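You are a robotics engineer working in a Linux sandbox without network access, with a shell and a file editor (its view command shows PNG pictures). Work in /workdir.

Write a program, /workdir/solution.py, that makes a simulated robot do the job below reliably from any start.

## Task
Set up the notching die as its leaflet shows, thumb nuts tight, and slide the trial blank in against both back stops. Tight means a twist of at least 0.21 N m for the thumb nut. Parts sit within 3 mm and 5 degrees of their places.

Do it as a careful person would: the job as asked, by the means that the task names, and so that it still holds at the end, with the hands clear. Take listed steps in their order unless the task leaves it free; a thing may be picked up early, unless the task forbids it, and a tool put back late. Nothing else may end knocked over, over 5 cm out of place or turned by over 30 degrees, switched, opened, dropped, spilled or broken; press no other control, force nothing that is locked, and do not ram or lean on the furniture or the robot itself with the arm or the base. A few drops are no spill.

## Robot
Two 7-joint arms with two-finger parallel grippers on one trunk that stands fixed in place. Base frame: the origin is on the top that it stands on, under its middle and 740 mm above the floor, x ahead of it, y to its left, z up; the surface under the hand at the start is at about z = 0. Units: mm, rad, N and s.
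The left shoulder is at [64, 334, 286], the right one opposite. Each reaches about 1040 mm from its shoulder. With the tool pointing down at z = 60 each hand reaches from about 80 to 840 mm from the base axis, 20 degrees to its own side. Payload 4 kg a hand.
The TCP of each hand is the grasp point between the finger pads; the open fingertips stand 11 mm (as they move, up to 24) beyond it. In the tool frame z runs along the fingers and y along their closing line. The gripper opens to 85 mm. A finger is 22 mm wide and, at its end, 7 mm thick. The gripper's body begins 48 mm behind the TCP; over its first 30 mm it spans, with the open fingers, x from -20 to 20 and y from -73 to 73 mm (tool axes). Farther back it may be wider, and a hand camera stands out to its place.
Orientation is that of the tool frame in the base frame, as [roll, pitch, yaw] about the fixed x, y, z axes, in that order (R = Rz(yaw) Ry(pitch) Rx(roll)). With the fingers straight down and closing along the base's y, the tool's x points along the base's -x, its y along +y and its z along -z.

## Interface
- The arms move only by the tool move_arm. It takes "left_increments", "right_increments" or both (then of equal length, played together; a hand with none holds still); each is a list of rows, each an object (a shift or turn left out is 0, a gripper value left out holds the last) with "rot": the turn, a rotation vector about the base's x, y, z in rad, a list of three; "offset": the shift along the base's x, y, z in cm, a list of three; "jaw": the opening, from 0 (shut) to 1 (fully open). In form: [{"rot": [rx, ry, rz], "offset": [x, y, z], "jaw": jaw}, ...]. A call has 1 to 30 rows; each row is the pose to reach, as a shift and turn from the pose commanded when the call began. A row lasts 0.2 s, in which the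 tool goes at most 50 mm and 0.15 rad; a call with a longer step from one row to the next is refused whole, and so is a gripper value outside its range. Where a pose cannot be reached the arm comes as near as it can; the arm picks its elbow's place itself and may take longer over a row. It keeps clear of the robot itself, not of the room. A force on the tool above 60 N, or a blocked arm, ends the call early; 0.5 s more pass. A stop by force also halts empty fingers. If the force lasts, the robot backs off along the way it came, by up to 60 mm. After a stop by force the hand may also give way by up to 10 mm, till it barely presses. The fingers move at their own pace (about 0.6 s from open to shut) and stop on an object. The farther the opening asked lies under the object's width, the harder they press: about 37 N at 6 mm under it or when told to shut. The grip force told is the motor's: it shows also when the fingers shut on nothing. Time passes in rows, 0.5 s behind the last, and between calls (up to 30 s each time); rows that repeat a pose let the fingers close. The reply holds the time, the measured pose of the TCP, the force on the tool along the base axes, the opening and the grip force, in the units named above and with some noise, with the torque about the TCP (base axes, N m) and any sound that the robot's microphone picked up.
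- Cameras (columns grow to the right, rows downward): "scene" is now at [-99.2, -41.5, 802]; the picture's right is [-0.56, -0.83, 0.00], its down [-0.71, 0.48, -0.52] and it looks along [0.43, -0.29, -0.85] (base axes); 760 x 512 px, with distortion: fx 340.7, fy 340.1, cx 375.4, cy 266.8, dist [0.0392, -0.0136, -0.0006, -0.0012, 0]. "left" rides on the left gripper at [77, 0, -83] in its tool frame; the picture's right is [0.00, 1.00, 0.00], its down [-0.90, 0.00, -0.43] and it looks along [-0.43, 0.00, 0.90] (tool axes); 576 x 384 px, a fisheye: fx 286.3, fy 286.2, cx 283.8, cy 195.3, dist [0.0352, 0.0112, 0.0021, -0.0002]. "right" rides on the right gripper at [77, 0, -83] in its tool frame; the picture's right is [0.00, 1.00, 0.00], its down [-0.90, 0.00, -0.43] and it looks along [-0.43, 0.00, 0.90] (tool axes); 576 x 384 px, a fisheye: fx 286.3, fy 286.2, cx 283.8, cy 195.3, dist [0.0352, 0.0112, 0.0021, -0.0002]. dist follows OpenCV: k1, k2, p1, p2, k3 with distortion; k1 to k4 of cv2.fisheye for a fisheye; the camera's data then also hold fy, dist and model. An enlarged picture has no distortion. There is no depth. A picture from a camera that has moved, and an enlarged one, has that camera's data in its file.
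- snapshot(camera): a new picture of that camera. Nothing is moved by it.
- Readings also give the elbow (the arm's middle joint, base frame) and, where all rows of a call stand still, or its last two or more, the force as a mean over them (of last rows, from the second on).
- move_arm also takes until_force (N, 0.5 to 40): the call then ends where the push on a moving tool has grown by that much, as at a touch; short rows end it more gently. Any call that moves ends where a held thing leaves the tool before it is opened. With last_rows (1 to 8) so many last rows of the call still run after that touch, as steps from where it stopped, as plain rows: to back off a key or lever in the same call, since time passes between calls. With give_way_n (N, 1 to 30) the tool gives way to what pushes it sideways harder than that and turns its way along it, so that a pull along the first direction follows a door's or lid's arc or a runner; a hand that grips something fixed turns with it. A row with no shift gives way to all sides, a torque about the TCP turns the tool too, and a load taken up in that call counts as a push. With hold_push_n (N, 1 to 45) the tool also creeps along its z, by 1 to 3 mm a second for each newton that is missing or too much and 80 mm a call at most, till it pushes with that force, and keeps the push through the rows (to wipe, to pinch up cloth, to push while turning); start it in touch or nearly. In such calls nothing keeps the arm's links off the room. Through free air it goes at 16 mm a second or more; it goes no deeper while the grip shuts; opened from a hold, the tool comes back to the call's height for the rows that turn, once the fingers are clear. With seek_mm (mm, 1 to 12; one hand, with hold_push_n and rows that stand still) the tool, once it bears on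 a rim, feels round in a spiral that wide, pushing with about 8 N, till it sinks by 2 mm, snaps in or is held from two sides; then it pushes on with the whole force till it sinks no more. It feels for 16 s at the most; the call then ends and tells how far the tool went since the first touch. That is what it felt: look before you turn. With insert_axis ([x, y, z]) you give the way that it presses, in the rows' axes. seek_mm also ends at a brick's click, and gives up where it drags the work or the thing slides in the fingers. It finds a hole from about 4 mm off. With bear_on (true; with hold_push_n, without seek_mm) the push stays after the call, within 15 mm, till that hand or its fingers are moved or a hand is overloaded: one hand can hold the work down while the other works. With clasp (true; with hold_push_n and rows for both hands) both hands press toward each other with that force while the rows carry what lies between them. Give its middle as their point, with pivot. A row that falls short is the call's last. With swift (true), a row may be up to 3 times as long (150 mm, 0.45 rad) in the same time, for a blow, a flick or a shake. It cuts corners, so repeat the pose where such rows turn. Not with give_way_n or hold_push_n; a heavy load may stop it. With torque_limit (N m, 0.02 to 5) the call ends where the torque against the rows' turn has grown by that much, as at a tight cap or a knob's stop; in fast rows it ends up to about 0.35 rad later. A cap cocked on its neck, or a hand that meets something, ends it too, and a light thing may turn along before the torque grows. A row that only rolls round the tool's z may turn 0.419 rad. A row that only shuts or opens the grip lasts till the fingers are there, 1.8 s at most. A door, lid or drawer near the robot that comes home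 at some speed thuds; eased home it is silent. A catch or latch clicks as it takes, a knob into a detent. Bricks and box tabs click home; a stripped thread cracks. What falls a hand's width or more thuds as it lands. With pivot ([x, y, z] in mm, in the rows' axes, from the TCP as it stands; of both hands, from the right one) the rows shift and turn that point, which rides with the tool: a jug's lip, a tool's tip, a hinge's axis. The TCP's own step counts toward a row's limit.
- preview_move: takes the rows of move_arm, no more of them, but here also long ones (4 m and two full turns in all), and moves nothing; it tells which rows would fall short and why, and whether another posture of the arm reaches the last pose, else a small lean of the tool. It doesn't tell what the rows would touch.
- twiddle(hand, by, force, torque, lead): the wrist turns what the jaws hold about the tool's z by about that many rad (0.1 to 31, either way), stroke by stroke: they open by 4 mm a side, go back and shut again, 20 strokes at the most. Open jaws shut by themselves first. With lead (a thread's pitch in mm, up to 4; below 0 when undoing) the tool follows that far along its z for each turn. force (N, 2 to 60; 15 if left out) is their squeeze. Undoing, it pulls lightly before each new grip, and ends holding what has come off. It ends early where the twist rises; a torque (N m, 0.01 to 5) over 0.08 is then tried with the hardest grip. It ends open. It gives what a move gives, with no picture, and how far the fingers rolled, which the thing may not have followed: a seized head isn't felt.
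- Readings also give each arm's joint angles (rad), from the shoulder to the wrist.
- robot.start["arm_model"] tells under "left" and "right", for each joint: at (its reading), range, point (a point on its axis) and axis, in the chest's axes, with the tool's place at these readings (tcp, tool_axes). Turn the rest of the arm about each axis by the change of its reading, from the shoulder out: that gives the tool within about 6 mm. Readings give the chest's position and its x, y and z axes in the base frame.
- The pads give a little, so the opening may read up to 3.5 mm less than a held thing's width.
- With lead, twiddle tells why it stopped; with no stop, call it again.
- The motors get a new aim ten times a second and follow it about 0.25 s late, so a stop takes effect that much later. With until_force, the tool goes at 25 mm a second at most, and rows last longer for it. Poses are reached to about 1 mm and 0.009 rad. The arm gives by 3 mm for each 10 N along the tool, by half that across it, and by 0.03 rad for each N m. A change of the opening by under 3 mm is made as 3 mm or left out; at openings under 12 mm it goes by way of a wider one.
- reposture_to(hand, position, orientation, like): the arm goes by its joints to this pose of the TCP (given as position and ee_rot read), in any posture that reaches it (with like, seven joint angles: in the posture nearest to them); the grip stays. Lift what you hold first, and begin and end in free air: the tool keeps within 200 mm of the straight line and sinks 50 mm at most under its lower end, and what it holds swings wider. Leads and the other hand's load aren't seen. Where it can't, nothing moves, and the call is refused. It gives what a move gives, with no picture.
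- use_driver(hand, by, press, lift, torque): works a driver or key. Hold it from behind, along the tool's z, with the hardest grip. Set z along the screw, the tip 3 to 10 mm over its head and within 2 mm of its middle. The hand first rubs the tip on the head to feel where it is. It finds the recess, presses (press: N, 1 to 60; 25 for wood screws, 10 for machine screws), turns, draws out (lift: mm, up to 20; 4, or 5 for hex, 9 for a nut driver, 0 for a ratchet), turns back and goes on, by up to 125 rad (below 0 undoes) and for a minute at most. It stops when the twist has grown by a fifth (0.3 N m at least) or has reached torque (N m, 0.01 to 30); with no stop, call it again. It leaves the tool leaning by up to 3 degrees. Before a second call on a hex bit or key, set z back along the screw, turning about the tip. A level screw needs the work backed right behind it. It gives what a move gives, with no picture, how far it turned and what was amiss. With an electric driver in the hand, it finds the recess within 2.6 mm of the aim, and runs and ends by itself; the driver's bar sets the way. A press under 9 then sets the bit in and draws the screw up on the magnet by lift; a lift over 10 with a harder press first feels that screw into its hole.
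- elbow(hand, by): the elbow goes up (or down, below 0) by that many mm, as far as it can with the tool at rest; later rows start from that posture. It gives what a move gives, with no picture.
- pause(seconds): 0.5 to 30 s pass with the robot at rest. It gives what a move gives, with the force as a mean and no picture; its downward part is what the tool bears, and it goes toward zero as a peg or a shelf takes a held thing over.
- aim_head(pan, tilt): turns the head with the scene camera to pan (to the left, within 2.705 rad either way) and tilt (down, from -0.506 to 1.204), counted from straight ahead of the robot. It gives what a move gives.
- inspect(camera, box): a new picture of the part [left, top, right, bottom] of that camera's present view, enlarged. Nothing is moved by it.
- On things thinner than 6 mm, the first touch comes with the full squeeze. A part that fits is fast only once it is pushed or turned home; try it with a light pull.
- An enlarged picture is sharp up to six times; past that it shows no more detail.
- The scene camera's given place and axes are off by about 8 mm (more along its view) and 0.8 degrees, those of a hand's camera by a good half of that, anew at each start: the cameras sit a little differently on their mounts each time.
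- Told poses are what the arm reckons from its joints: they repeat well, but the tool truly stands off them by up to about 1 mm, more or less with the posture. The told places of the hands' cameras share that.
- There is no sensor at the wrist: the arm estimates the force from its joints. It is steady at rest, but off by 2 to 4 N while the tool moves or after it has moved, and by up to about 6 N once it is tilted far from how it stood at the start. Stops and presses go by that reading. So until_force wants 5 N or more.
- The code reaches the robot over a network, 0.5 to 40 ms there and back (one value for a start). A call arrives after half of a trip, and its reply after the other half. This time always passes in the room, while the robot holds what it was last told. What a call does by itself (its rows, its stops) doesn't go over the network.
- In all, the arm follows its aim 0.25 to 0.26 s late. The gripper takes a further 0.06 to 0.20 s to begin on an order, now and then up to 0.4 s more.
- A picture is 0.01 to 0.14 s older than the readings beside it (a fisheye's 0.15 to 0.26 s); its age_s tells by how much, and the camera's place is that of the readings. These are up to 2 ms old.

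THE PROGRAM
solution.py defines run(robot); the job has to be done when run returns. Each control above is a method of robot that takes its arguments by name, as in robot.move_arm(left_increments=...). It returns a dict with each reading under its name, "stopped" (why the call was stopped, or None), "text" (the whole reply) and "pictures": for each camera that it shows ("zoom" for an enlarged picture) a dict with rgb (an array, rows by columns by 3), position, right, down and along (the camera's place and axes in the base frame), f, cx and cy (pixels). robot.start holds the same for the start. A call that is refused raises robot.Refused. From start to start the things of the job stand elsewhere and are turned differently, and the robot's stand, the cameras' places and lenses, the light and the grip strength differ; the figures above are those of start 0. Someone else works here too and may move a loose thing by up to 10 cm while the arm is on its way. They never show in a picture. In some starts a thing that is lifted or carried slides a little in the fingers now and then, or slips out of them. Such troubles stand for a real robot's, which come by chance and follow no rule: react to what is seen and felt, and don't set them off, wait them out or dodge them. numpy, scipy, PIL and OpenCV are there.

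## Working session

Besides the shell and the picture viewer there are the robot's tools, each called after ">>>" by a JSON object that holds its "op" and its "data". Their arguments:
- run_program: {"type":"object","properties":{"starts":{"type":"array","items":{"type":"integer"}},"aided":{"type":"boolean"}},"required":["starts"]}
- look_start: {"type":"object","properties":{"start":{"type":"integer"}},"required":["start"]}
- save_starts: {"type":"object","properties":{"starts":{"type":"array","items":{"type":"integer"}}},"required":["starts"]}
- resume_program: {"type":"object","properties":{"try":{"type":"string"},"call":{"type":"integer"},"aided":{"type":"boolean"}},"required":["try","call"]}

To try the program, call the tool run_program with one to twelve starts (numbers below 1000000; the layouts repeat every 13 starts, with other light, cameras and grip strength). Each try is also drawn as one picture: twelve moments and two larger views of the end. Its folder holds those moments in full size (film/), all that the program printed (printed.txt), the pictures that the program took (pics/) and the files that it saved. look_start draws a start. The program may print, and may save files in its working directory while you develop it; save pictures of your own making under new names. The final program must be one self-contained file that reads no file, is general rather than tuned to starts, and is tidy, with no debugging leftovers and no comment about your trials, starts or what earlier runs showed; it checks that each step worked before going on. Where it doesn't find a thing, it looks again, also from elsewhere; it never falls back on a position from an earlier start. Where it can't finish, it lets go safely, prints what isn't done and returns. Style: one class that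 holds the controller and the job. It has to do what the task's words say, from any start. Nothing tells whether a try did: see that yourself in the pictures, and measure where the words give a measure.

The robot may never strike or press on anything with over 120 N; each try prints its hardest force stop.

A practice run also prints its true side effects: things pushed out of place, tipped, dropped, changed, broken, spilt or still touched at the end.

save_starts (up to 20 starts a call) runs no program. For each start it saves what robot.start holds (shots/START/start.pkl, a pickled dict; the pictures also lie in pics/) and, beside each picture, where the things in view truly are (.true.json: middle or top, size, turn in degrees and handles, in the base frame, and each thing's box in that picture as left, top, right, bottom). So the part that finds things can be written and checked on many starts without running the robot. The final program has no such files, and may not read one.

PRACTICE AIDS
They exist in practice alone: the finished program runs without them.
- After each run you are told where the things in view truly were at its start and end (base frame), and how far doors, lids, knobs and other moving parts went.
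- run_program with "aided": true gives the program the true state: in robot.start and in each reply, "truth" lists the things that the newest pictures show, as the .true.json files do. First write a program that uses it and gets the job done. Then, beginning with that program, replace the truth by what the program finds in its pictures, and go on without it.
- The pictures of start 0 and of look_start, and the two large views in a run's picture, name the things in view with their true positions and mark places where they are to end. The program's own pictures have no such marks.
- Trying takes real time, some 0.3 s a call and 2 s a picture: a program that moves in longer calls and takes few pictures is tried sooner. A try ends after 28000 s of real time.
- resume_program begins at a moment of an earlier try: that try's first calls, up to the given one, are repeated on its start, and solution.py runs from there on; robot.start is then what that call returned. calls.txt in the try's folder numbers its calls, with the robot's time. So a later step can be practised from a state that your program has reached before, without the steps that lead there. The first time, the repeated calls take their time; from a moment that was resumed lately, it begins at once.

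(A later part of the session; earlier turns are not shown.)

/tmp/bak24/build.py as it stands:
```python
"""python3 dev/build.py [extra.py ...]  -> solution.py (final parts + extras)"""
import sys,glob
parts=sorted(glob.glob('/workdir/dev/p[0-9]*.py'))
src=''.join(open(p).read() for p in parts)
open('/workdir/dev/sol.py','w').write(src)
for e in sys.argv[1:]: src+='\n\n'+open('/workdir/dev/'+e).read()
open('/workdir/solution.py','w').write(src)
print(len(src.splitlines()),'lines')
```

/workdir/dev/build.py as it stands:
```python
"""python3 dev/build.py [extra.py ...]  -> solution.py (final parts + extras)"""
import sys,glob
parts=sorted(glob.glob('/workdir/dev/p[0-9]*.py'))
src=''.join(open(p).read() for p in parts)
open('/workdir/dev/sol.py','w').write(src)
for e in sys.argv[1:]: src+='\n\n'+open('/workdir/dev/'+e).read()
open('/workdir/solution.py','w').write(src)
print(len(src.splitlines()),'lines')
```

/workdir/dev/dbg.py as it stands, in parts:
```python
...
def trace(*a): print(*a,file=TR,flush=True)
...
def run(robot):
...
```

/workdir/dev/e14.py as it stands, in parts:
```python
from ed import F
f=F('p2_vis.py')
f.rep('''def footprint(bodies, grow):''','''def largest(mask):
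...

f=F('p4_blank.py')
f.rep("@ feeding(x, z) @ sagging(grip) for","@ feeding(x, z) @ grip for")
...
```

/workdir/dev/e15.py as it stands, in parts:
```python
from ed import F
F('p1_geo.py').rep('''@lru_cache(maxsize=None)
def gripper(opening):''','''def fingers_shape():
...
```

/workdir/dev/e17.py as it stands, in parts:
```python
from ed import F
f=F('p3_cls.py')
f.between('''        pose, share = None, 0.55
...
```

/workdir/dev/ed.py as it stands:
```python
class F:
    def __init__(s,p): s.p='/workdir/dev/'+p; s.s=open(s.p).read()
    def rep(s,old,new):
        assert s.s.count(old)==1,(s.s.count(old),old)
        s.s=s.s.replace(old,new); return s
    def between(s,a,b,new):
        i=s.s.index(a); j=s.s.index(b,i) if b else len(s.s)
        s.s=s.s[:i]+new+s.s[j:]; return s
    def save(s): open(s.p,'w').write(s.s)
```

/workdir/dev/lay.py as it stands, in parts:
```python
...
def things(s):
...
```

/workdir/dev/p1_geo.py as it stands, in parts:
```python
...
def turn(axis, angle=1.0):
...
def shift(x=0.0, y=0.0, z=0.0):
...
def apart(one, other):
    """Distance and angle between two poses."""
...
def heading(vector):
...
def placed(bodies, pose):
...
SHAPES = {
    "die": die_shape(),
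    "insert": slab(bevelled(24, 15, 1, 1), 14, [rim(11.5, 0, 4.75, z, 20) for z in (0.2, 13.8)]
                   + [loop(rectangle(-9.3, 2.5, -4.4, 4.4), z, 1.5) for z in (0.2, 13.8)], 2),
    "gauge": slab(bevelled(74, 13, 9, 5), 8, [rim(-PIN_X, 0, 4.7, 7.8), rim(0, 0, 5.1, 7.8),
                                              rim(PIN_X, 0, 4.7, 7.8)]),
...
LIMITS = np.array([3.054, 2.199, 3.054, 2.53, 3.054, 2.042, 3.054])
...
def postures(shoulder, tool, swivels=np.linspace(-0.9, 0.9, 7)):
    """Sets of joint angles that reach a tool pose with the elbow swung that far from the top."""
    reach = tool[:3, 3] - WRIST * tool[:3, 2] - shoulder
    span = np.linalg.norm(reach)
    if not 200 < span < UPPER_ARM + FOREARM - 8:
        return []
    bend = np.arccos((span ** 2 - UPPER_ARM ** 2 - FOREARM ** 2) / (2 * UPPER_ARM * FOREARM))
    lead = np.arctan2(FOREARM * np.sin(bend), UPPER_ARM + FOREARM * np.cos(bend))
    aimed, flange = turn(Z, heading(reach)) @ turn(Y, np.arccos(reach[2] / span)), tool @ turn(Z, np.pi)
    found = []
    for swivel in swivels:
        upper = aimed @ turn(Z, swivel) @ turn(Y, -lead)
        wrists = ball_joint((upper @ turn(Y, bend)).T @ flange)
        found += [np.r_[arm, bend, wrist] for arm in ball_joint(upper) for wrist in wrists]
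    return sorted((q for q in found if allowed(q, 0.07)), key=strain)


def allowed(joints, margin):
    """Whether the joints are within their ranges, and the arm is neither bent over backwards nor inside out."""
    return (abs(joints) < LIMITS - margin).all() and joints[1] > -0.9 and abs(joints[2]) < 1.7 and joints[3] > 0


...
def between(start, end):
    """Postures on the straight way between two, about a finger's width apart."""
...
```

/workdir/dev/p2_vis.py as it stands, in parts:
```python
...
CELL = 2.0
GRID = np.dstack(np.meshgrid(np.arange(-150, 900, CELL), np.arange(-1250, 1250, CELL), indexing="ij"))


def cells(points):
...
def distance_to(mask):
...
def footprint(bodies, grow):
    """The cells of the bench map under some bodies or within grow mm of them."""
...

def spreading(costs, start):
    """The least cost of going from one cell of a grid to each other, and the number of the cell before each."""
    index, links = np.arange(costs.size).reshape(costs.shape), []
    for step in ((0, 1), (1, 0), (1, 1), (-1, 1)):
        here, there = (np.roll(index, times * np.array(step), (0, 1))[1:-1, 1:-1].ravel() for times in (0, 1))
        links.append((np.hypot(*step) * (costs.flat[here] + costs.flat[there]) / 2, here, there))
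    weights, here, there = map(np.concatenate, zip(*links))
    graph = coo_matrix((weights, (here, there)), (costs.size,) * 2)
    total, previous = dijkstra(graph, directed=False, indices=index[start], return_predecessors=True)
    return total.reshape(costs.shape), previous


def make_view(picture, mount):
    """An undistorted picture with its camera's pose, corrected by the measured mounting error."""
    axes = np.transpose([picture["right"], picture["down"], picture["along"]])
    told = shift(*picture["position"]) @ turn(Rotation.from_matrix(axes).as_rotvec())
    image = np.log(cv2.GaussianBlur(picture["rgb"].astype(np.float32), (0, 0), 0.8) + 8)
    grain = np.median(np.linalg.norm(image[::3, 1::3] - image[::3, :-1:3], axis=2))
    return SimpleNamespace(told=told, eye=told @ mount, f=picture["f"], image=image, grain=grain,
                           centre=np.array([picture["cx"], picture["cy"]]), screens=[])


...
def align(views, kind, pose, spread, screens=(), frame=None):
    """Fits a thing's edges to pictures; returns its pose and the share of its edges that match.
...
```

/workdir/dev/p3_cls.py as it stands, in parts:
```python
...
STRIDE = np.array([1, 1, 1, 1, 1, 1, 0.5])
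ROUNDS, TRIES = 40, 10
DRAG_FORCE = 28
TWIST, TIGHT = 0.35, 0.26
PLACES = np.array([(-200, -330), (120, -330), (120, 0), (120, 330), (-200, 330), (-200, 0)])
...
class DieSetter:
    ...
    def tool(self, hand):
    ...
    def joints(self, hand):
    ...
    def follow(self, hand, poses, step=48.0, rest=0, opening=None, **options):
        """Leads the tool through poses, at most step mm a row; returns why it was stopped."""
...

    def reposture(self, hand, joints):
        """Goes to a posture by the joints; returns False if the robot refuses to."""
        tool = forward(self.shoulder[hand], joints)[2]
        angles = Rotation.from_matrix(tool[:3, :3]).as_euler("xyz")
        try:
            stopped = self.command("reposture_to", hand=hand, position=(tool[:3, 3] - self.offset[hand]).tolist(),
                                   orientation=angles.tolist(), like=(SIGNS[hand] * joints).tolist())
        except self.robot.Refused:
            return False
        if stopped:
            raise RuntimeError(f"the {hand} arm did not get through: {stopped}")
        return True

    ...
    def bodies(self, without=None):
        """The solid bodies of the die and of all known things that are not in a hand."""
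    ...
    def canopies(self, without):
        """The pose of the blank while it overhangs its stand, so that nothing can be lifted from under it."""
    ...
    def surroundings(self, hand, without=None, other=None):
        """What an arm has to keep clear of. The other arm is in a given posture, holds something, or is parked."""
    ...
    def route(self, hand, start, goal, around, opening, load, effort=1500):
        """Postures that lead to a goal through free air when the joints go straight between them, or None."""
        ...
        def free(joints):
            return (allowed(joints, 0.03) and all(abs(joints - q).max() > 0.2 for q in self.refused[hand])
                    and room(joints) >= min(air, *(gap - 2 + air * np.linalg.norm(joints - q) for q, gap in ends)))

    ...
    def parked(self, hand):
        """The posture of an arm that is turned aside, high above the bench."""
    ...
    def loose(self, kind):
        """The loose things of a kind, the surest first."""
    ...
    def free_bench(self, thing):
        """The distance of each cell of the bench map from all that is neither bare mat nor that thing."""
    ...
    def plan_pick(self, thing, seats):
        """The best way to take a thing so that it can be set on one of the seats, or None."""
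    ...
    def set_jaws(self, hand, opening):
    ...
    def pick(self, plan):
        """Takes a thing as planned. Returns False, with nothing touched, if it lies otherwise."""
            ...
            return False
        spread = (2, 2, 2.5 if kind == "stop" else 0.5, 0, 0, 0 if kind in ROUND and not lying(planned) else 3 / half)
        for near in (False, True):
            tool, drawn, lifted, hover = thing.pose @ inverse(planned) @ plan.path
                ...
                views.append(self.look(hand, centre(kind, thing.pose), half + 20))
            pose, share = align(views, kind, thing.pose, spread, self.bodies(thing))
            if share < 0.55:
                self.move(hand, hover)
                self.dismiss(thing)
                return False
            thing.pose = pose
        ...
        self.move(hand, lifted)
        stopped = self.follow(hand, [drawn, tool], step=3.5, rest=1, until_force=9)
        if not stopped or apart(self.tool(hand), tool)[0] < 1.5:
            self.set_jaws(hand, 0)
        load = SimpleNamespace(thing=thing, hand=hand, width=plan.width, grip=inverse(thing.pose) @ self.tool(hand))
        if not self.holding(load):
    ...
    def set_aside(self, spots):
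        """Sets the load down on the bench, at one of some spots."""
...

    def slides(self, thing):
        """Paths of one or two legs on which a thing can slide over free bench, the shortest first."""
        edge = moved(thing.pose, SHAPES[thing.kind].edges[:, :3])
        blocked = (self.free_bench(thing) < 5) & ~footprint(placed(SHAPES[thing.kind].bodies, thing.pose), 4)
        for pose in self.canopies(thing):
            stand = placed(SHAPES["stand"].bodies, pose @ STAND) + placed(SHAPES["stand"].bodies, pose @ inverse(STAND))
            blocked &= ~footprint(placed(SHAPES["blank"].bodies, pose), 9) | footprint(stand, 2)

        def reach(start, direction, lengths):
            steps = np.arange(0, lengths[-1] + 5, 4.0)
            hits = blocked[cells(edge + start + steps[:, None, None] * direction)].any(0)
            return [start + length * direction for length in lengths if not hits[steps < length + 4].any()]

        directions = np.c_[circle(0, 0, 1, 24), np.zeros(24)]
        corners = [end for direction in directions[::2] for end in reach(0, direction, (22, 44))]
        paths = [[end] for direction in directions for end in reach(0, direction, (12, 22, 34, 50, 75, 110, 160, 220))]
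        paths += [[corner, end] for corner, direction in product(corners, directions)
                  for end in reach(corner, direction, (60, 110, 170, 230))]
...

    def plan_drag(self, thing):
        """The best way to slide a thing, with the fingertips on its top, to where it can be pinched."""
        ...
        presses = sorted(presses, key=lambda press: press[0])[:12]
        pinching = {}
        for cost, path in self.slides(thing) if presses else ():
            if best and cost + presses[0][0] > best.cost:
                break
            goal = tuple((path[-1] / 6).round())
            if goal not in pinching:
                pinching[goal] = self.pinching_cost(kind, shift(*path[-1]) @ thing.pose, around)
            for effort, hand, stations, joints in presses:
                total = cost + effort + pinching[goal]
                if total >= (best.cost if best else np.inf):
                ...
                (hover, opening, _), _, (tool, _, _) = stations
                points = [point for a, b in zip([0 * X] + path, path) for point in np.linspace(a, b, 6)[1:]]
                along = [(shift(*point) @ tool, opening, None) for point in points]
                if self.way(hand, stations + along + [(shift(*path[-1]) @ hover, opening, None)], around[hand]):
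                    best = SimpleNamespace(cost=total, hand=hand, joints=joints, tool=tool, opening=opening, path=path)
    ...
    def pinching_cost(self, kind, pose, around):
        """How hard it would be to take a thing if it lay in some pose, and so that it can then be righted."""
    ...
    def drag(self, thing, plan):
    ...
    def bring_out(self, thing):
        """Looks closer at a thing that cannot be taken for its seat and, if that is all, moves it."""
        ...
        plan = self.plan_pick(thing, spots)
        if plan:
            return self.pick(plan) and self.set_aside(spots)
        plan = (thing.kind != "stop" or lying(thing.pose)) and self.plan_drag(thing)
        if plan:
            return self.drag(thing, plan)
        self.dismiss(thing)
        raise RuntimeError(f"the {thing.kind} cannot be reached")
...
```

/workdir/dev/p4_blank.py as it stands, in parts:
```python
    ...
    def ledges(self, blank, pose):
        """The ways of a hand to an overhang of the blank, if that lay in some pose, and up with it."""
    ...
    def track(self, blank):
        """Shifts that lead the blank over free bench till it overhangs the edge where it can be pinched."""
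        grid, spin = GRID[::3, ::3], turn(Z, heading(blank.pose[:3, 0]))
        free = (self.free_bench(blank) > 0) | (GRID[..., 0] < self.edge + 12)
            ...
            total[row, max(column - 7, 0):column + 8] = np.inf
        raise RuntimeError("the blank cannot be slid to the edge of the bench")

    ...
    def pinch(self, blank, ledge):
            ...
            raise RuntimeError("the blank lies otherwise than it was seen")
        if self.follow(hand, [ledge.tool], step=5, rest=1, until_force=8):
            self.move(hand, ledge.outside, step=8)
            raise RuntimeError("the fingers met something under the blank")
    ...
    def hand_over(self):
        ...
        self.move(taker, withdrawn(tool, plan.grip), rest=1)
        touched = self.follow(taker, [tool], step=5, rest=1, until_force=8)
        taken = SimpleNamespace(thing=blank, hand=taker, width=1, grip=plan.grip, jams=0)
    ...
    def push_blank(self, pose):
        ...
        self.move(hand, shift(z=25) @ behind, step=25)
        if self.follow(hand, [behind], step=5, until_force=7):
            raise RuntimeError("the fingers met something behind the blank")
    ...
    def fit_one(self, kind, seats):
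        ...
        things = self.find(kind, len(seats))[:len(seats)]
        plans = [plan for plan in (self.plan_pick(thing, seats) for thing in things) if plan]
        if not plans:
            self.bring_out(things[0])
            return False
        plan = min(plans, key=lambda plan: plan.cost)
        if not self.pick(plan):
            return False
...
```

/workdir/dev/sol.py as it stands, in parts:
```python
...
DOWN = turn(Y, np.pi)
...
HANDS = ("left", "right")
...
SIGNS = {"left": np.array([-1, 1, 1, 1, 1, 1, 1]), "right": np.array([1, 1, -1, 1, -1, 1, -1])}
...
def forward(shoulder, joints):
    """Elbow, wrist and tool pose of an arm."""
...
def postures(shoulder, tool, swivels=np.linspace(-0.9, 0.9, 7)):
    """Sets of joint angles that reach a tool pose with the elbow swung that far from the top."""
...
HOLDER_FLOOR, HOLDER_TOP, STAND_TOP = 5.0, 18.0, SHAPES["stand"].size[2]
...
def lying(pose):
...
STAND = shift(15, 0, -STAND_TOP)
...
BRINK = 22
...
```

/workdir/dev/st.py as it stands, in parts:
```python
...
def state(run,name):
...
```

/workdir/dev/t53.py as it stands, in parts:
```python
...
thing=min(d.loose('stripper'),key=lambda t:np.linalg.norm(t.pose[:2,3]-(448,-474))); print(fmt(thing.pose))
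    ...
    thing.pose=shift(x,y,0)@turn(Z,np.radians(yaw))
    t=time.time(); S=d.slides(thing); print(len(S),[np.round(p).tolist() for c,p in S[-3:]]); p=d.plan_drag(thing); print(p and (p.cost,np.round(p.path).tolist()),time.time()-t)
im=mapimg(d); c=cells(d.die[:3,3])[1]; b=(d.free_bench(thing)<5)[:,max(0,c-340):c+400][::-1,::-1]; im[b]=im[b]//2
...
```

View /workdir/dev/m.png

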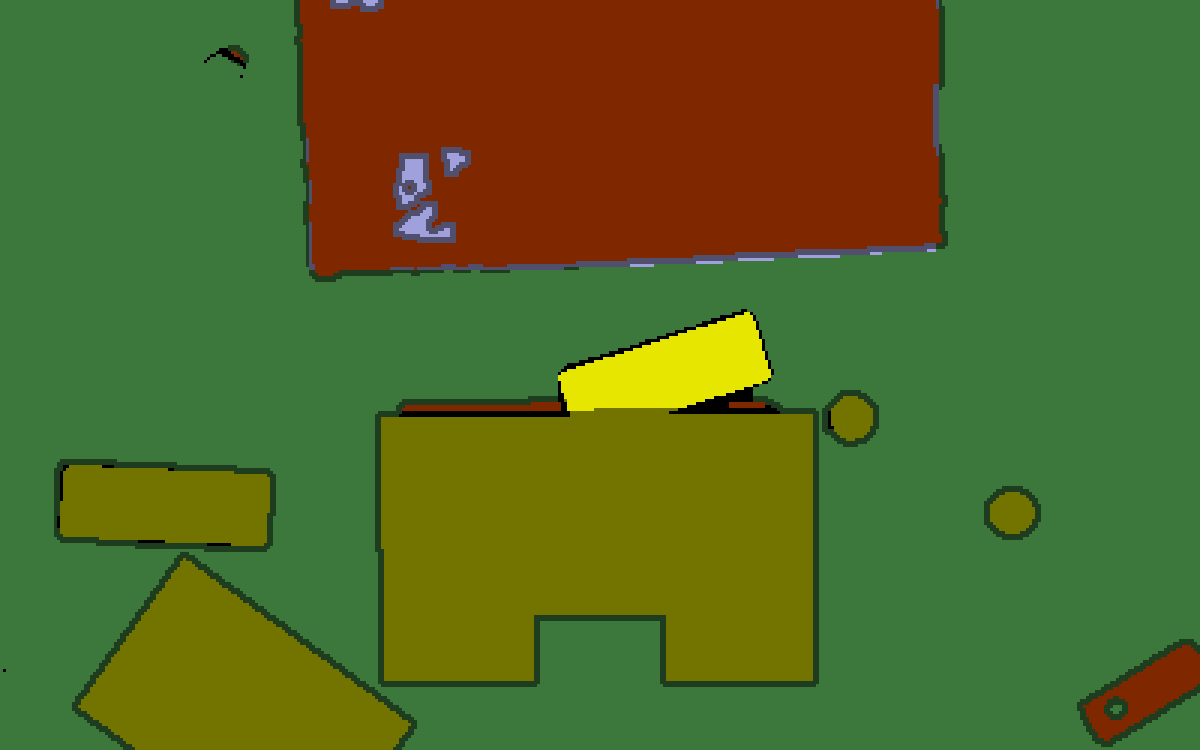

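```bash
cd /workdir/dev && cat > e18.py <<'E'
from ed import F
f=F('p1_geo.py')
f.rep('''    return sorted((q for q in found if allowed(q, 0.07)), key=strain)


def allowed(joints, margin):
    """Whether the joints are within their ranges, and the arm is neither bent over backwards nor inside out."""
    return (abs(joints) < LIMITS - margin).all() and joints[1] > -0.9 and abs(joints[2]) < 1.7 and joints[3] > 0
''','''    return sorted((q for q in found if not excess(q, 0.07)), key=strain)


def excess(joints, margin):
    """How far a joint is beyond its range, or the arm is bent over backwards or turned inside out."""
    return max(0, *(abs(joints) - LIMITS + margin), -0.9 - joints[1], abs(joints[2]) - 1.7, -joints[3])
''').save()

f=F('p2_vis.py')
f.rep('''indexing="ij"))
''','''indexing="ij"))
COARSE = GRID[::3, ::3]
''')
f.between('def spreading(','def make_view','''def leeway(kind, pose, free):
    """How far a thing would be from all that is not free, if it were slid to each cell of the coarse map."""
    cornered = placed(SHAPES[kind].bodies, shift(*COARSE[20, 20] - pose[:2, 3]) @ pose)
    covered = footprint(cornered, 0)[:121:3, :121:3].astype(np.uint8)
    return cv2.erode((distance_to(~free) - distance_to(free))[::3, ::3], covered)


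def sliding(room, pose):
    """The least cost of sliding a thing from a pose to each cell of the coarse map, and the cell before each."""
    costs, index, links = 1 + 30 * np.exp(-room.clip(-50, 50) / 5), np.arange(room.size).reshape(room.shape), []
    for step in ((0, 1), (1, 0), (1, 1), (-1, 1)):
        here, there = (np.roll(index, times * np.array(step), (0, 1))[1:-1, 1:-1].ravel() for times in (0, 1))
        links.append((np.hypot(*step) * (costs.flat[here] + costs.flat[there]) / 2, here, there))
    weights, here, there = map(np.concatenate, zip(*links))
    graph = coo_matrix((weights, (here, there)), (room.size,) * 2)
    start = np.linalg.norm(COARSE - pose[:2, 3], axis=2).argmin()
    return dijkstra(graph, directed=False, indices=start, return_predecessors=True)


def trail(previous, cell):
    """The cells on the way to a cell, from the first step on."""
    found = []
    while previous[cell] >= 0:
        found, cell = [cell] + found, previous[cell]
    return found


def shifts(way, pose):
    """The shifts that take a thing from a pose to every fourth cell of a way, and to its last."""
    return [np.r_[point - pose[:2, 3], 0] for point in COARSE.reshape(-1, 2)[way[::-4][::-1]]]


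''').save()

f=F('p3_cls.py')
f.rep('''            return (allowed(joints, 0.03) and all(abs(joints - q).max() > 0.2 for q in self.refused[hand])
''','''            return (excess(joints, 0.03) <= excess(start, 0.03)
                    and all(abs(joints - q).max() > 0.2 for q in self.refused[hand])
''')
f.rep('''    def reposture(self, hand, joints):''','''    def meets(self, hand, goal, step, force=9):
        """Feels its way to a pose; tells whether it met something. As friction can feign a touch, it has to repeat."""
        places = [np.full(3, np.inf)]
        while self.follow(hand, [goal], step=step, rest=1, until_force=force):
            places.append(self.tool(hand)[:3, 3])
            if np.linalg.norm(places[-1] - places[-2]) < 3 or len(places) > 4:
                return apart(self.tool(hand), goal)[0] > 1.5
        return False

    def reposture(self, hand, joints):''')
f.rep('''            pose, share = align(views, kind, thing.pose, spread, self.bodies(thing))
            if share < 0.55:
''','''            pose, share = align(views, kind, thing.pose, spread, self.bodies(thing))
            if near and share < 0.75:
                pose, share = align(views[1:], kind, thing.pose, spread, self.bodies(thing))
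            if share < 0.55:
''')
f.rep('''        stopped = self.follow(hand, [drawn, tool], step=3.5, rest=1, until_force=9)
        if not stopped or apart(self.tool(hand), tool)[0] < 1.5:
            self.set_jaws(hand, 0)
''','''        if not any(self.meets(hand, goal, 3.5) for goal in (drawn, tool) if apart(self.tool(hand), goal)[0] > 1.5):
            self.set_jaws(hand, 0)
''')
f.between('''    def slides(self, thing):''','''    def plan_drag''','''    def slides(self, thing):
        """Paths on which a thing can slide over free bench, each with its cost, the easiest first."""
        free = (self.free_bench(thing) > 0) | footprint(placed(SHAPES[thing.kind].bodies, thing.pose), 0)
        for pose in self.canopies(thing):
            stands = [body for end in (STAND, STAND @ shift(-2 * STAND[0, 3])) for body in
                      placed(SHAPES["stand"].bodies, pose @ end)]
            free |= footprint(placed(SHAPES["blank"].bodies, pose), 9) & ~footprint(stands, 0)
        room = leeway(thing.kind, thing.pose, free)
        total, previous = sliding(room, thing.pose)
        away = np.linalg.norm(COARSE - thing.pose[:2, 3], axis=2)
        goals = (np.indices(room.shape) % np.where(away < 60, 2, 4) == 0).all(0) & (away > 9) & (away < 280)
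        for goal in sorted(np.flatnonzero(goals & (room > 3)), key=lambda cell: total[cell]):
            way = trail(previous, goal)
            if room.flat[way].min() > -4:
                yield total[goal] / 40, shifts(way, thing.pose)

''')
f.rep('''        pinching = {}
''','')
f.rep('''            goal = tuple((path[-1] / 6).round())
            if goal not in pinching:
                pinching[goal] = self.pinching_cost(kind, shift(*path[-1]) @ thing.pose, around)
''','''            cost += self.pinching_cost(kind, shift(*path[-1]) @ thing.pose, around)
''')
f.rep("total = cost + effort + pinching[goal]","total = cost + effort")
f.rep('''                points = [point for a, b in zip([0 * X] + path, path) for point in np.linspace(a, b, 6)[1:]]
                along = [(shift(*point) @ tool, opening, None) for point in points]
''','''                along = [(shift(*point) @ tool, opening, None) for point in path]
''')
f.rep('''        if plan:
            return self.pick(plan) and self.set_aside(spots)
        plan = (thing.kind != "stop" or lying(thing.pose)) and self.plan_drag(thing)
        if plan:
            return self.drag(thing, plan)
''','''        slidable = thing.pose[2, 3] < HOLDER_TOP and (thing.kind != "stop" or lying(thing.pose))
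        slide = slidable and (plan is None or plan.cost > AWKWARD) and self.plan_drag(thing)
        if slide:
            return self.drag(thing, slide)
        if plan:
            return self.pick(plan) and self.set_aside(spots)
''')
f.rep('''ROUNDS, TRIES = 40, 10
''','''ROUNDS, TRIES = 40, 10
AWKWARD = 9.0
''')
f.save()

f=F('p4_blank.py')
f.between('''        grid, spin = GRID[::3, ::3]''','''        raise RuntimeError("the blank cannot be slid to''','''        room = leeway("blank", blank.pose, (self.free_bench(blank) > 0) | (GRID[..., 0] < self.edge + 12))
        row = abs(COARSE[:, 0, 0] - self.edge - BRINK).argmin()
        room[:row] = -50
        total, previous = sliding(room, blank.pose)
        costs, spin = total.reshape(room.shape)[row], turn(Z, heading(blank.pose[:3, 0]))
        for _ in range(8):
            column = costs.argmin()
            if next(self.ledges(blank, shift(*COARSE[row, column]) @ spin), None):
                return shifts(trail(previous, row * len(costs) + column), blank.pose)
            costs[max(column - 7, 0):column + 8] = np.inf
''')
f.rep('''        if self.follow(hand, [ledge.tool], step=5, rest=1, until_force=8):
''','''        if self.meets(hand, ledge.tool, 5, 8):
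''')
f.rep('''self.follow(taker, [tool], step=5, rest=1, until_force=8)''','''self.meets(taker, tool, 5, 8)''')
f.rep('''        if self.follow(hand, [behind], step=5, until_force=7):''','''        if self.meets(hand, behind, 5, 7):''')
f.rep('''        plans = [plan for plan in (self.plan_pick(thing, seats) for thing in things) if plan]
        if not plans:
            self.bring_out(things[0])
            return False
        plan = min(plans, key=lambda plan: plan.cost)
''','''        plans = filter(None, (self.plan_pick(thing, seats) for thing in things))
        plan = min(plans, key=lambda plan: plan.cost, default=None)
        if plan is None or plan.cost > AWKWARD and len(plan.thing.failed) > 2:
            self.bring_out(plan.thing if plan else things[0])
            return False
''')
f.save()
E
python3 e18.py && python3 build.py dbg.py && sed -i 's/S=d.slides(thing)/S=list(d.slides(thing))/; s/\[np.round(p).tolist() for c,p in S\[-3:\]\]/[round(c,1) for c,p in S[::20]]/' t53.py && python3 t53.py; grep -n "allowed\|spreading" p[0-9]*.py; grep -h ">> pick" ../runs/02[345]*/trace.txt | awk '{print $(NF-2)}' | sort -n | tail -22 | tr '\n' ' '
```

```text
2416 lines
[448.0, -474.1, 0.0] yaw -72.3 tilt 0.0
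75 [np.float64(0.6), np.float64(3.3), np.float64(4.4), np.float64(6.7)]
(np.float64(4.65232710166441), [[14.0, -8.0, 0.0], [26.0, -32.0, 0.0], [32.0, -56.0, 0.0], [32.0, -80.0, 0.0], [32.0, -104.0, 0.0], [32.0, -128.0, 0.0], [38.0, -152.0, 0.0], [44.0, -176.0, 0.0], [44.0, -200.0, 0.0], [44.0, -224.0, 0.0], [50.0, -248.0, 0.0]]) 8.344370126724243
75 [np.float64(0.7), np.float64(3.3), np.float64(4.4), np.float64(6.8)]
(np.float64(4.721691865009159), [[14.0, -8.0, 0.0], [26.0, -32.0, 0.0], [32.0, -56.0, 0.0], [32.0, -80.0, 0.0], [32.0, -104.0, 0.0], [32.0, -128.0, 0.0], [38.0, -152.0, 0.0], [44.0, -176.0, 0.0], [44.0, -200.0, 0.0], [44.0, -224.0, 0.0], [50.0, -248.0, 0.0]]) 8.201331853866577
75 [np.float64(0.7), np.float64(3.3), np.float64(4.4), np.float64(6.8)]
(np.float64(4.721691865009159), [[14.0, -8.0, 0.0], [26.0, -32.0, 0.0], [32.0, -56.0, 0.0], [32.0, -80.0, 0.0], [32.0, -104.0, 0.0], [32.0, -128.0, 0.0], [38.0, -152.0, 0.0], [44.0, -176.0, 0.0], [44.0, -200.0, 0.0], [44.0, -224.0, 0.0], [50.0, -248.0, 0.0]]) 7.449282169342041
5.43 5.91 5.97 6.04 6.18 6.33 6.45 6.47 6.55 7.05 7.44 7.61 7.87 8.35 9.44 12.44 15.45 18.46 21.54 24.57 27.60 30.62 
```

```bash
cd /workdir/dev && python3 - <<'E'
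from ed import F
f=F('p3_cls.py')
f.rep('''slidable = thing.pose[2, 3] < HOLDER_TOP and (thing.kind != "stop" or lying(thing.pose))''','''slidable = thing.kind != "stop" or lying(thing.pose)''')
f.rep('''footprint(placed(SHAPES[thing.kind].bodies, thing.pose), 0)
        for pose in self.canopies''','''footprint(placed(SHAPES[thing.kind].bodies, thing.pose), 3)
        for pose in self.canopies''')
f.rep("room.flat[way].min() > -4","room.flat[way].min() > -5")
f.save()
E
python3 build.py dbg.py; grep ">> drag" ../runs/02[2345]*/trace.txt | cut -c9-90
cat > t54.py <<'E'
from st import *
import re,subprocess
cases=[('025_start204','insert',(225.9,367.7,134.3))]
for l in subprocess.run("grep '>> drag' ../runs/02[345]*/trace.txt",shell=True,capture_output=True,text=True).stdout.splitlines():
    m=re.match(r'../runs/(\w+)/trace.txt:>> drag (\w+) \[([-\d.]+), ([-\d.]+), ([-\d.]+)\] yaw ([-\d.]+) tilt ([\d.]+)',l)
    if m[2]!='blank' and float(m[7])<1 and not any(c[0]==m[1] and c[1]==m[2] for c in cases): cases.append((m[1],m[2],(float(m[3]),float(m[4]),float(m[6]))))
def one(c):
    run,kind,(x,y,yaw)=c
    d=state(run,kind)
    for h in HANDS: d.readings[h+'_joint angles']=d.parked(h)*SIGNS[h]
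    thing=min(d.loose(kind),key=lambda t:np.linalg.norm(t.pose[:2,3]-(x,y))); thing.pose=shift(x,y,0)@turn(Z,np.radians(yaw))
    t=time.time(); p=d.plan_drag(thing); return c,p and (round(float(p.cost),1),p.hand,np.round(p.path)[:,:2].astype(int).tolist()),round(time.time()-t,1)
from multiprocessing import Pool
with Pool(2) as P:
    for r in P.imap(one,cases): print(*r)
E
python3 t54.py
```

```text
2416 lines
022_start167/trace.txt:>> drag insert [217.4, -354.5, 0.0] yaw -134.1 tilt 0.0 
022_start167/trace.txt:>> drag stripper [448.6, -475.3, 0.0] yaw -72.6 tilt 0.0 
022_start167/trace.txt:>> drag stripper [450.0, -476.2, 0.0] yaw -72.4 tilt 0.0 
023_start176/trace.txt:>> drag stripper [459.5, -620.6, 0.0] yaw 104.0 tilt 0.0 
023_start176/trace.txt:>> drag blank [162.5, -278.5, 1.1] yaw 27.5 tilt 1.1 
023_start176/trace.txt:>> drag blank [43.7, -177.7, 0.9] yaw 46.8 tilt 0.0 
023_start176/trace.txt:>> drag blank [30.2, -177.5, 1.0] yaw 47.1 tilt 0.0 
023_start176/trace.txt:>> drag blank [17.6, -177.2, 1.1] yaw 47.1 tilt 0.0 
023_start176/trace.txt:>> drag blank [4.9, -177.6, 0.9] yaw 47.1 tilt 0.0 
023_start176/trace.txt:>> drag blank [1.3, -177.4, 0.9] yaw 47.2 tilt 0.0 
023_start176/trace.txt:>> drag blank [-0.8, -177.5, 0.9] yaw 47.2 tilt 0.0 
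023_start176/trace.txt:>> drag blank [-4.4, -177.1, 1.2] yaw 47.3 tilt 0.0 
023_start176/trace.txt:>> drag blank [-5.2, -177.1, 1.8] yaw 47.1 tilt 0.0 
024_start182/trace.txt:>> drag insert [57.6, -242.0, 0.0] yaw -126.1 tilt 0.0 
024_start186/trace.txt:>> drag insert [197.9, 361.3, 0.0] yaw -22.0 tilt 0.0 
024_start187/trace.txt:>> drag insert [403.5, -147.4, 0.0] yaw 5.7 tilt 0.0 
024_start189/trace.txt:>> drag stripper [457.1, -621.7, 0.0] yaw 103.8 tilt 0.0 
024_start189/trace.txt:>> drag stripper [480.1, -508.3, 0.0] yaw 106.5 tilt 0.0 
024_start190/trace.txt:>> drag gauge [439.3, 174.1, 0.0] yaw 73.9 tilt 0.0 
024_start190/trace.txt:>> drag gauge [485.8, 150.1, 0.0] yaw 72.5 tilt 0.0 
024_start193/trace.txt:>> drag insert [215.9, -354.7, 0.0] yaw -134.2 tilt 0.0 
024_start193/trace.txt:>> drag stripper [448.5, -522.2, 0.0] yaw -72.0 tilt 0.0 
025_start203/trace.txt:>> drag gauge [440.1, 174.7, 0.0] yaw 74.2 tilt 0.0 
025_start203/trace.txt:>> drag gauge [462.6, 102.6, 0.0] yaw 72.5 tilt 0.0 
025_start206/trace.txt:>> drag insert [216.3, -353.7, 0.0] yaw -133.9 tilt 0.0 
025_start206/trace.txt:>> drag stripper [448.4, -474.0, 0.0] yaw -72.5 tilt 0.0 
025_start206/trace.txt:>> drag stripper [485.4, -595.9, 0.0] yaw -74.0 tilt 0.0 
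('025_start204', 'insert', (225.9, 367.7, 134.3)) (2.5, 'right', [[-16, 20], [-40, 38]]) 7.8
('023_start176', 'stripper', (459.5, -620.6, 104.0)) (4.4, 'right', [[14, 1], [20, 25], [20, 49], [20, 73], [20, 97], [20, 121], [20, 145], [20, 169], [20, 193], [20, 217], [38, 235]]) 4.7
('024_start182', 'insert', (57.6, -242.0, -126.1)) (2.4, 'right', [[2, 24], [2, 48], [14, 72], [38, 96], [62, 120], [86, 144], [104, 168]]) 3.5
('024_start186', 'insert', (197.9, 361.3, -22.0)) (2.7, 'right', [[12, -15], [12, -39]]) 6.5
('024_start187', 'insert', (403.5, -147.4, 5.7)) (0.8, 'right', [[22, 7], [46, 1]]) 1.8
('024_start189', 'stripper', (457.1, -621.7, 103.8)) (5.4, 'right', [[5, 2], [23, 14], [23, 38], [23, 62], [23, 86], [23, 110], [23, 134], [23, 158], [23, 182], [23, 206], [23, 230], [41, 248], [65, 260]]) 4.3
('024_start190', 'gauge', (439.3, 174.1, 73.9)) (3.1, 'right', [[11, 4], [35, -8], [41, -32], [41, -56], [41, -80], [35, -104], [35, -128], [29, -152], [29, -176], [11, -200]]) 20.2
('024_start193', 'insert', (215.9, -354.7, -134.2)) (0.5, 'left', [[-6, -1], [-30, 5]]) 1.0
('024_start193', 'stripper', (448.5, -522.2, -72.0)) (2.7, 'right', [[14, -8], [26, -32], [32, -56], [32, -80], [38, -104], [44, -128], [50, -152], [50, -176], [50, -200]]) 7.2
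('025_start203', 'gauge', (440.1, 174.7, 74.2)) (4.1, 'right', [[16, 3], [40, -9], [46, -33], [46, -57], [40, -81], [40, -105], [34, -129], [34, -153], [28, -177], [10, -201]]) 22.8
('025_start206', 'insert', (216.3, -353.7, -133.9)) (0.6, 'left', [[-6, -2], [-30, 16]]) 1.2
('025_start206', 'stripper', (448.4, -474.0, -72.5)) (4.4, 'right', [[14, -8], [26, -32], [32, -56], [32, -80], [32, -104], [32, -128], [38, -152], [44, -176], [44, -200], [44, -224], [50, -248]]) 8.0
```

```bash
cd /workdir/dev && cat > t55.py <<'E'
from st import *
d=state('025_start198','nut')
for h in HANDS: d.readings[h+'_joint angles']=d.parked(h)*SIGNS[h]
start=SIGNS['right']*np.array([0.64, 0.56, 1.75, 2.3, -0.67, 1.05, -2.48]); print(forward(d.shoulder['right'],start)[0].round(),forward(d.shoulder['right'],start)[2][:3,3].round())
spot=shift(281.6,-685.9,175); tool=spot@turn(Z,heading(spot[:3,3]-d.shoulder['right']))@DOWN
goal=postures(d.shoulder['right'],tool)[0]
r=d.route('right',start,goal,d.surroundings('right'),42,None); print(r and np.round(r,2))
E
python3 t55.py; grep -h "twiddle" ../runs/025_*/trace.txt | sed -e 's/.*q=/q=/' | cut -c1-60 | head -24; grep -B4 -m1 twiddle ../runs/025_start198/trace.txt | cut -c1-170
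```

```text
[ 240. -197.  642.] [ 266. -470.  178.]
[[ 0.64  0.56 -1.75  2.3   0.67  1.05  2.48]
 [-0.57  0.47 -0.63  1.8   0.33  0.98  2.82]]
q=[-0.74, 1.05, -1.67, 2.29, 1.1, 1.3, 3.06]   
q=[-0.73, 1.01, -1.64, 2.3, 1.1, 1.26, 3.06]   
q=[-0.55, 0.46, -0.99, 2.31, 0.66, 0.68, 1.13] the twist at 
q=[0.18, 0.62, -0.87, 1.98, 0.63, 0.85, 1.67]   
q=[0.02, 0.84, -1.24, 1.99, 0.95, 1.07, 2.93]   
q=[0.42, 0.51, -0.48, 2.0, 0.35, 0.72, 0.55] the twist at th
q=[0.19, 0.61, -0.85, 2.0, 0.64, 0.82, 1.64]   
q=[-0.0, 0.84, -1.24, 1.99, 0.95, 1.05, 2.92]   
q=[0.11, 0.68, -0.98, 2.0, 0.74, 0.87, 2.0] the twist at the
q=[-0.35, 0.35, -0.66, 2.31, 0.37, 0.58, 1.87]   
q=[-0.75, 1.04, -1.65, 2.3, 1.1, 1.27, 3.06]   
q=[-0.69, 0.62, -1.23, 2.3, 0.84, 0.81, 1.69] the twist at t
q=[0.01, 0.3, 0.74, 2.38, -0.39, 0.58, -1.8]   
q=[0.44, 0.86, 1.7, 2.4, -0.99, 1.15, -3.06]   
q=[0.44, 0.63, 1.48, 2.41, -0.88, 0.88, -2.31] the twist at 
q=[-0.36, 0.35, -0.66, 2.31, 0.36, 0.59, 1.9]   
q=[-0.73, 1.05, -1.66, 2.28, 1.1, 1.3, 3.06]   
q=[-0.7, 0.66, -1.27, 2.28, 0.87, 0.87, 1.78] the twist at t
q=[0.18, 0.62, -0.85, 1.98, 0.63, 0.83, 1.66]   
q=[0.02, 0.84, -1.23, 1.99, 0.96, 1.05, 2.92]   
q=[0.14, 0.66, -0.92, 2.0, 0.72, 0.84, 1.86] the twist at th
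q=[1.32, 1.06, 0.5, 0.8, -0.44, 1.37, -2.95]   
q=[1.28, 1.06, 0.4, 0.79, -0.36, 1.36, -2.8]   
q=[1.07, 1.06, -0.24, 0.77, 0.21, 1.34, 0.25] the twist at t
#354 inspect
  view 88 right eye [ 218. -433.  259.]
#355 t=699.2 move_arm r n=1 p=[281.2, -472.3, 140.8] F=[0.7, -0.6, -0.4] o=43.9 q=[-1.45, 0.37, -1.09, 2.29, 0.5, 0.75, 2.58]   
#356 t=701.1 move_arm r n=7 p=[281.1, -473.4, 115.6] F=[0.0, 0.3, 0.8] o=43.9 q=[-1.35, 0.42, -0.99, 2.33, 0.6, 0.66, 2.48]   
#357 t=766.2 twiddle r n=0 p=[280.8, -473.7, 112.4] F=[1.2, 0.2, -0.3] o=42.0 q=[0.01, 0.3, 0.74, 2.38, -0.39, 0.58, -1.8]   
```

```bash
cd /workdir/dev && python3 build.py dbg.py && awk 'length>120{print FILENAME": "FNR": "length}' p[0-9]*.py
```

```text
2416 lines
```

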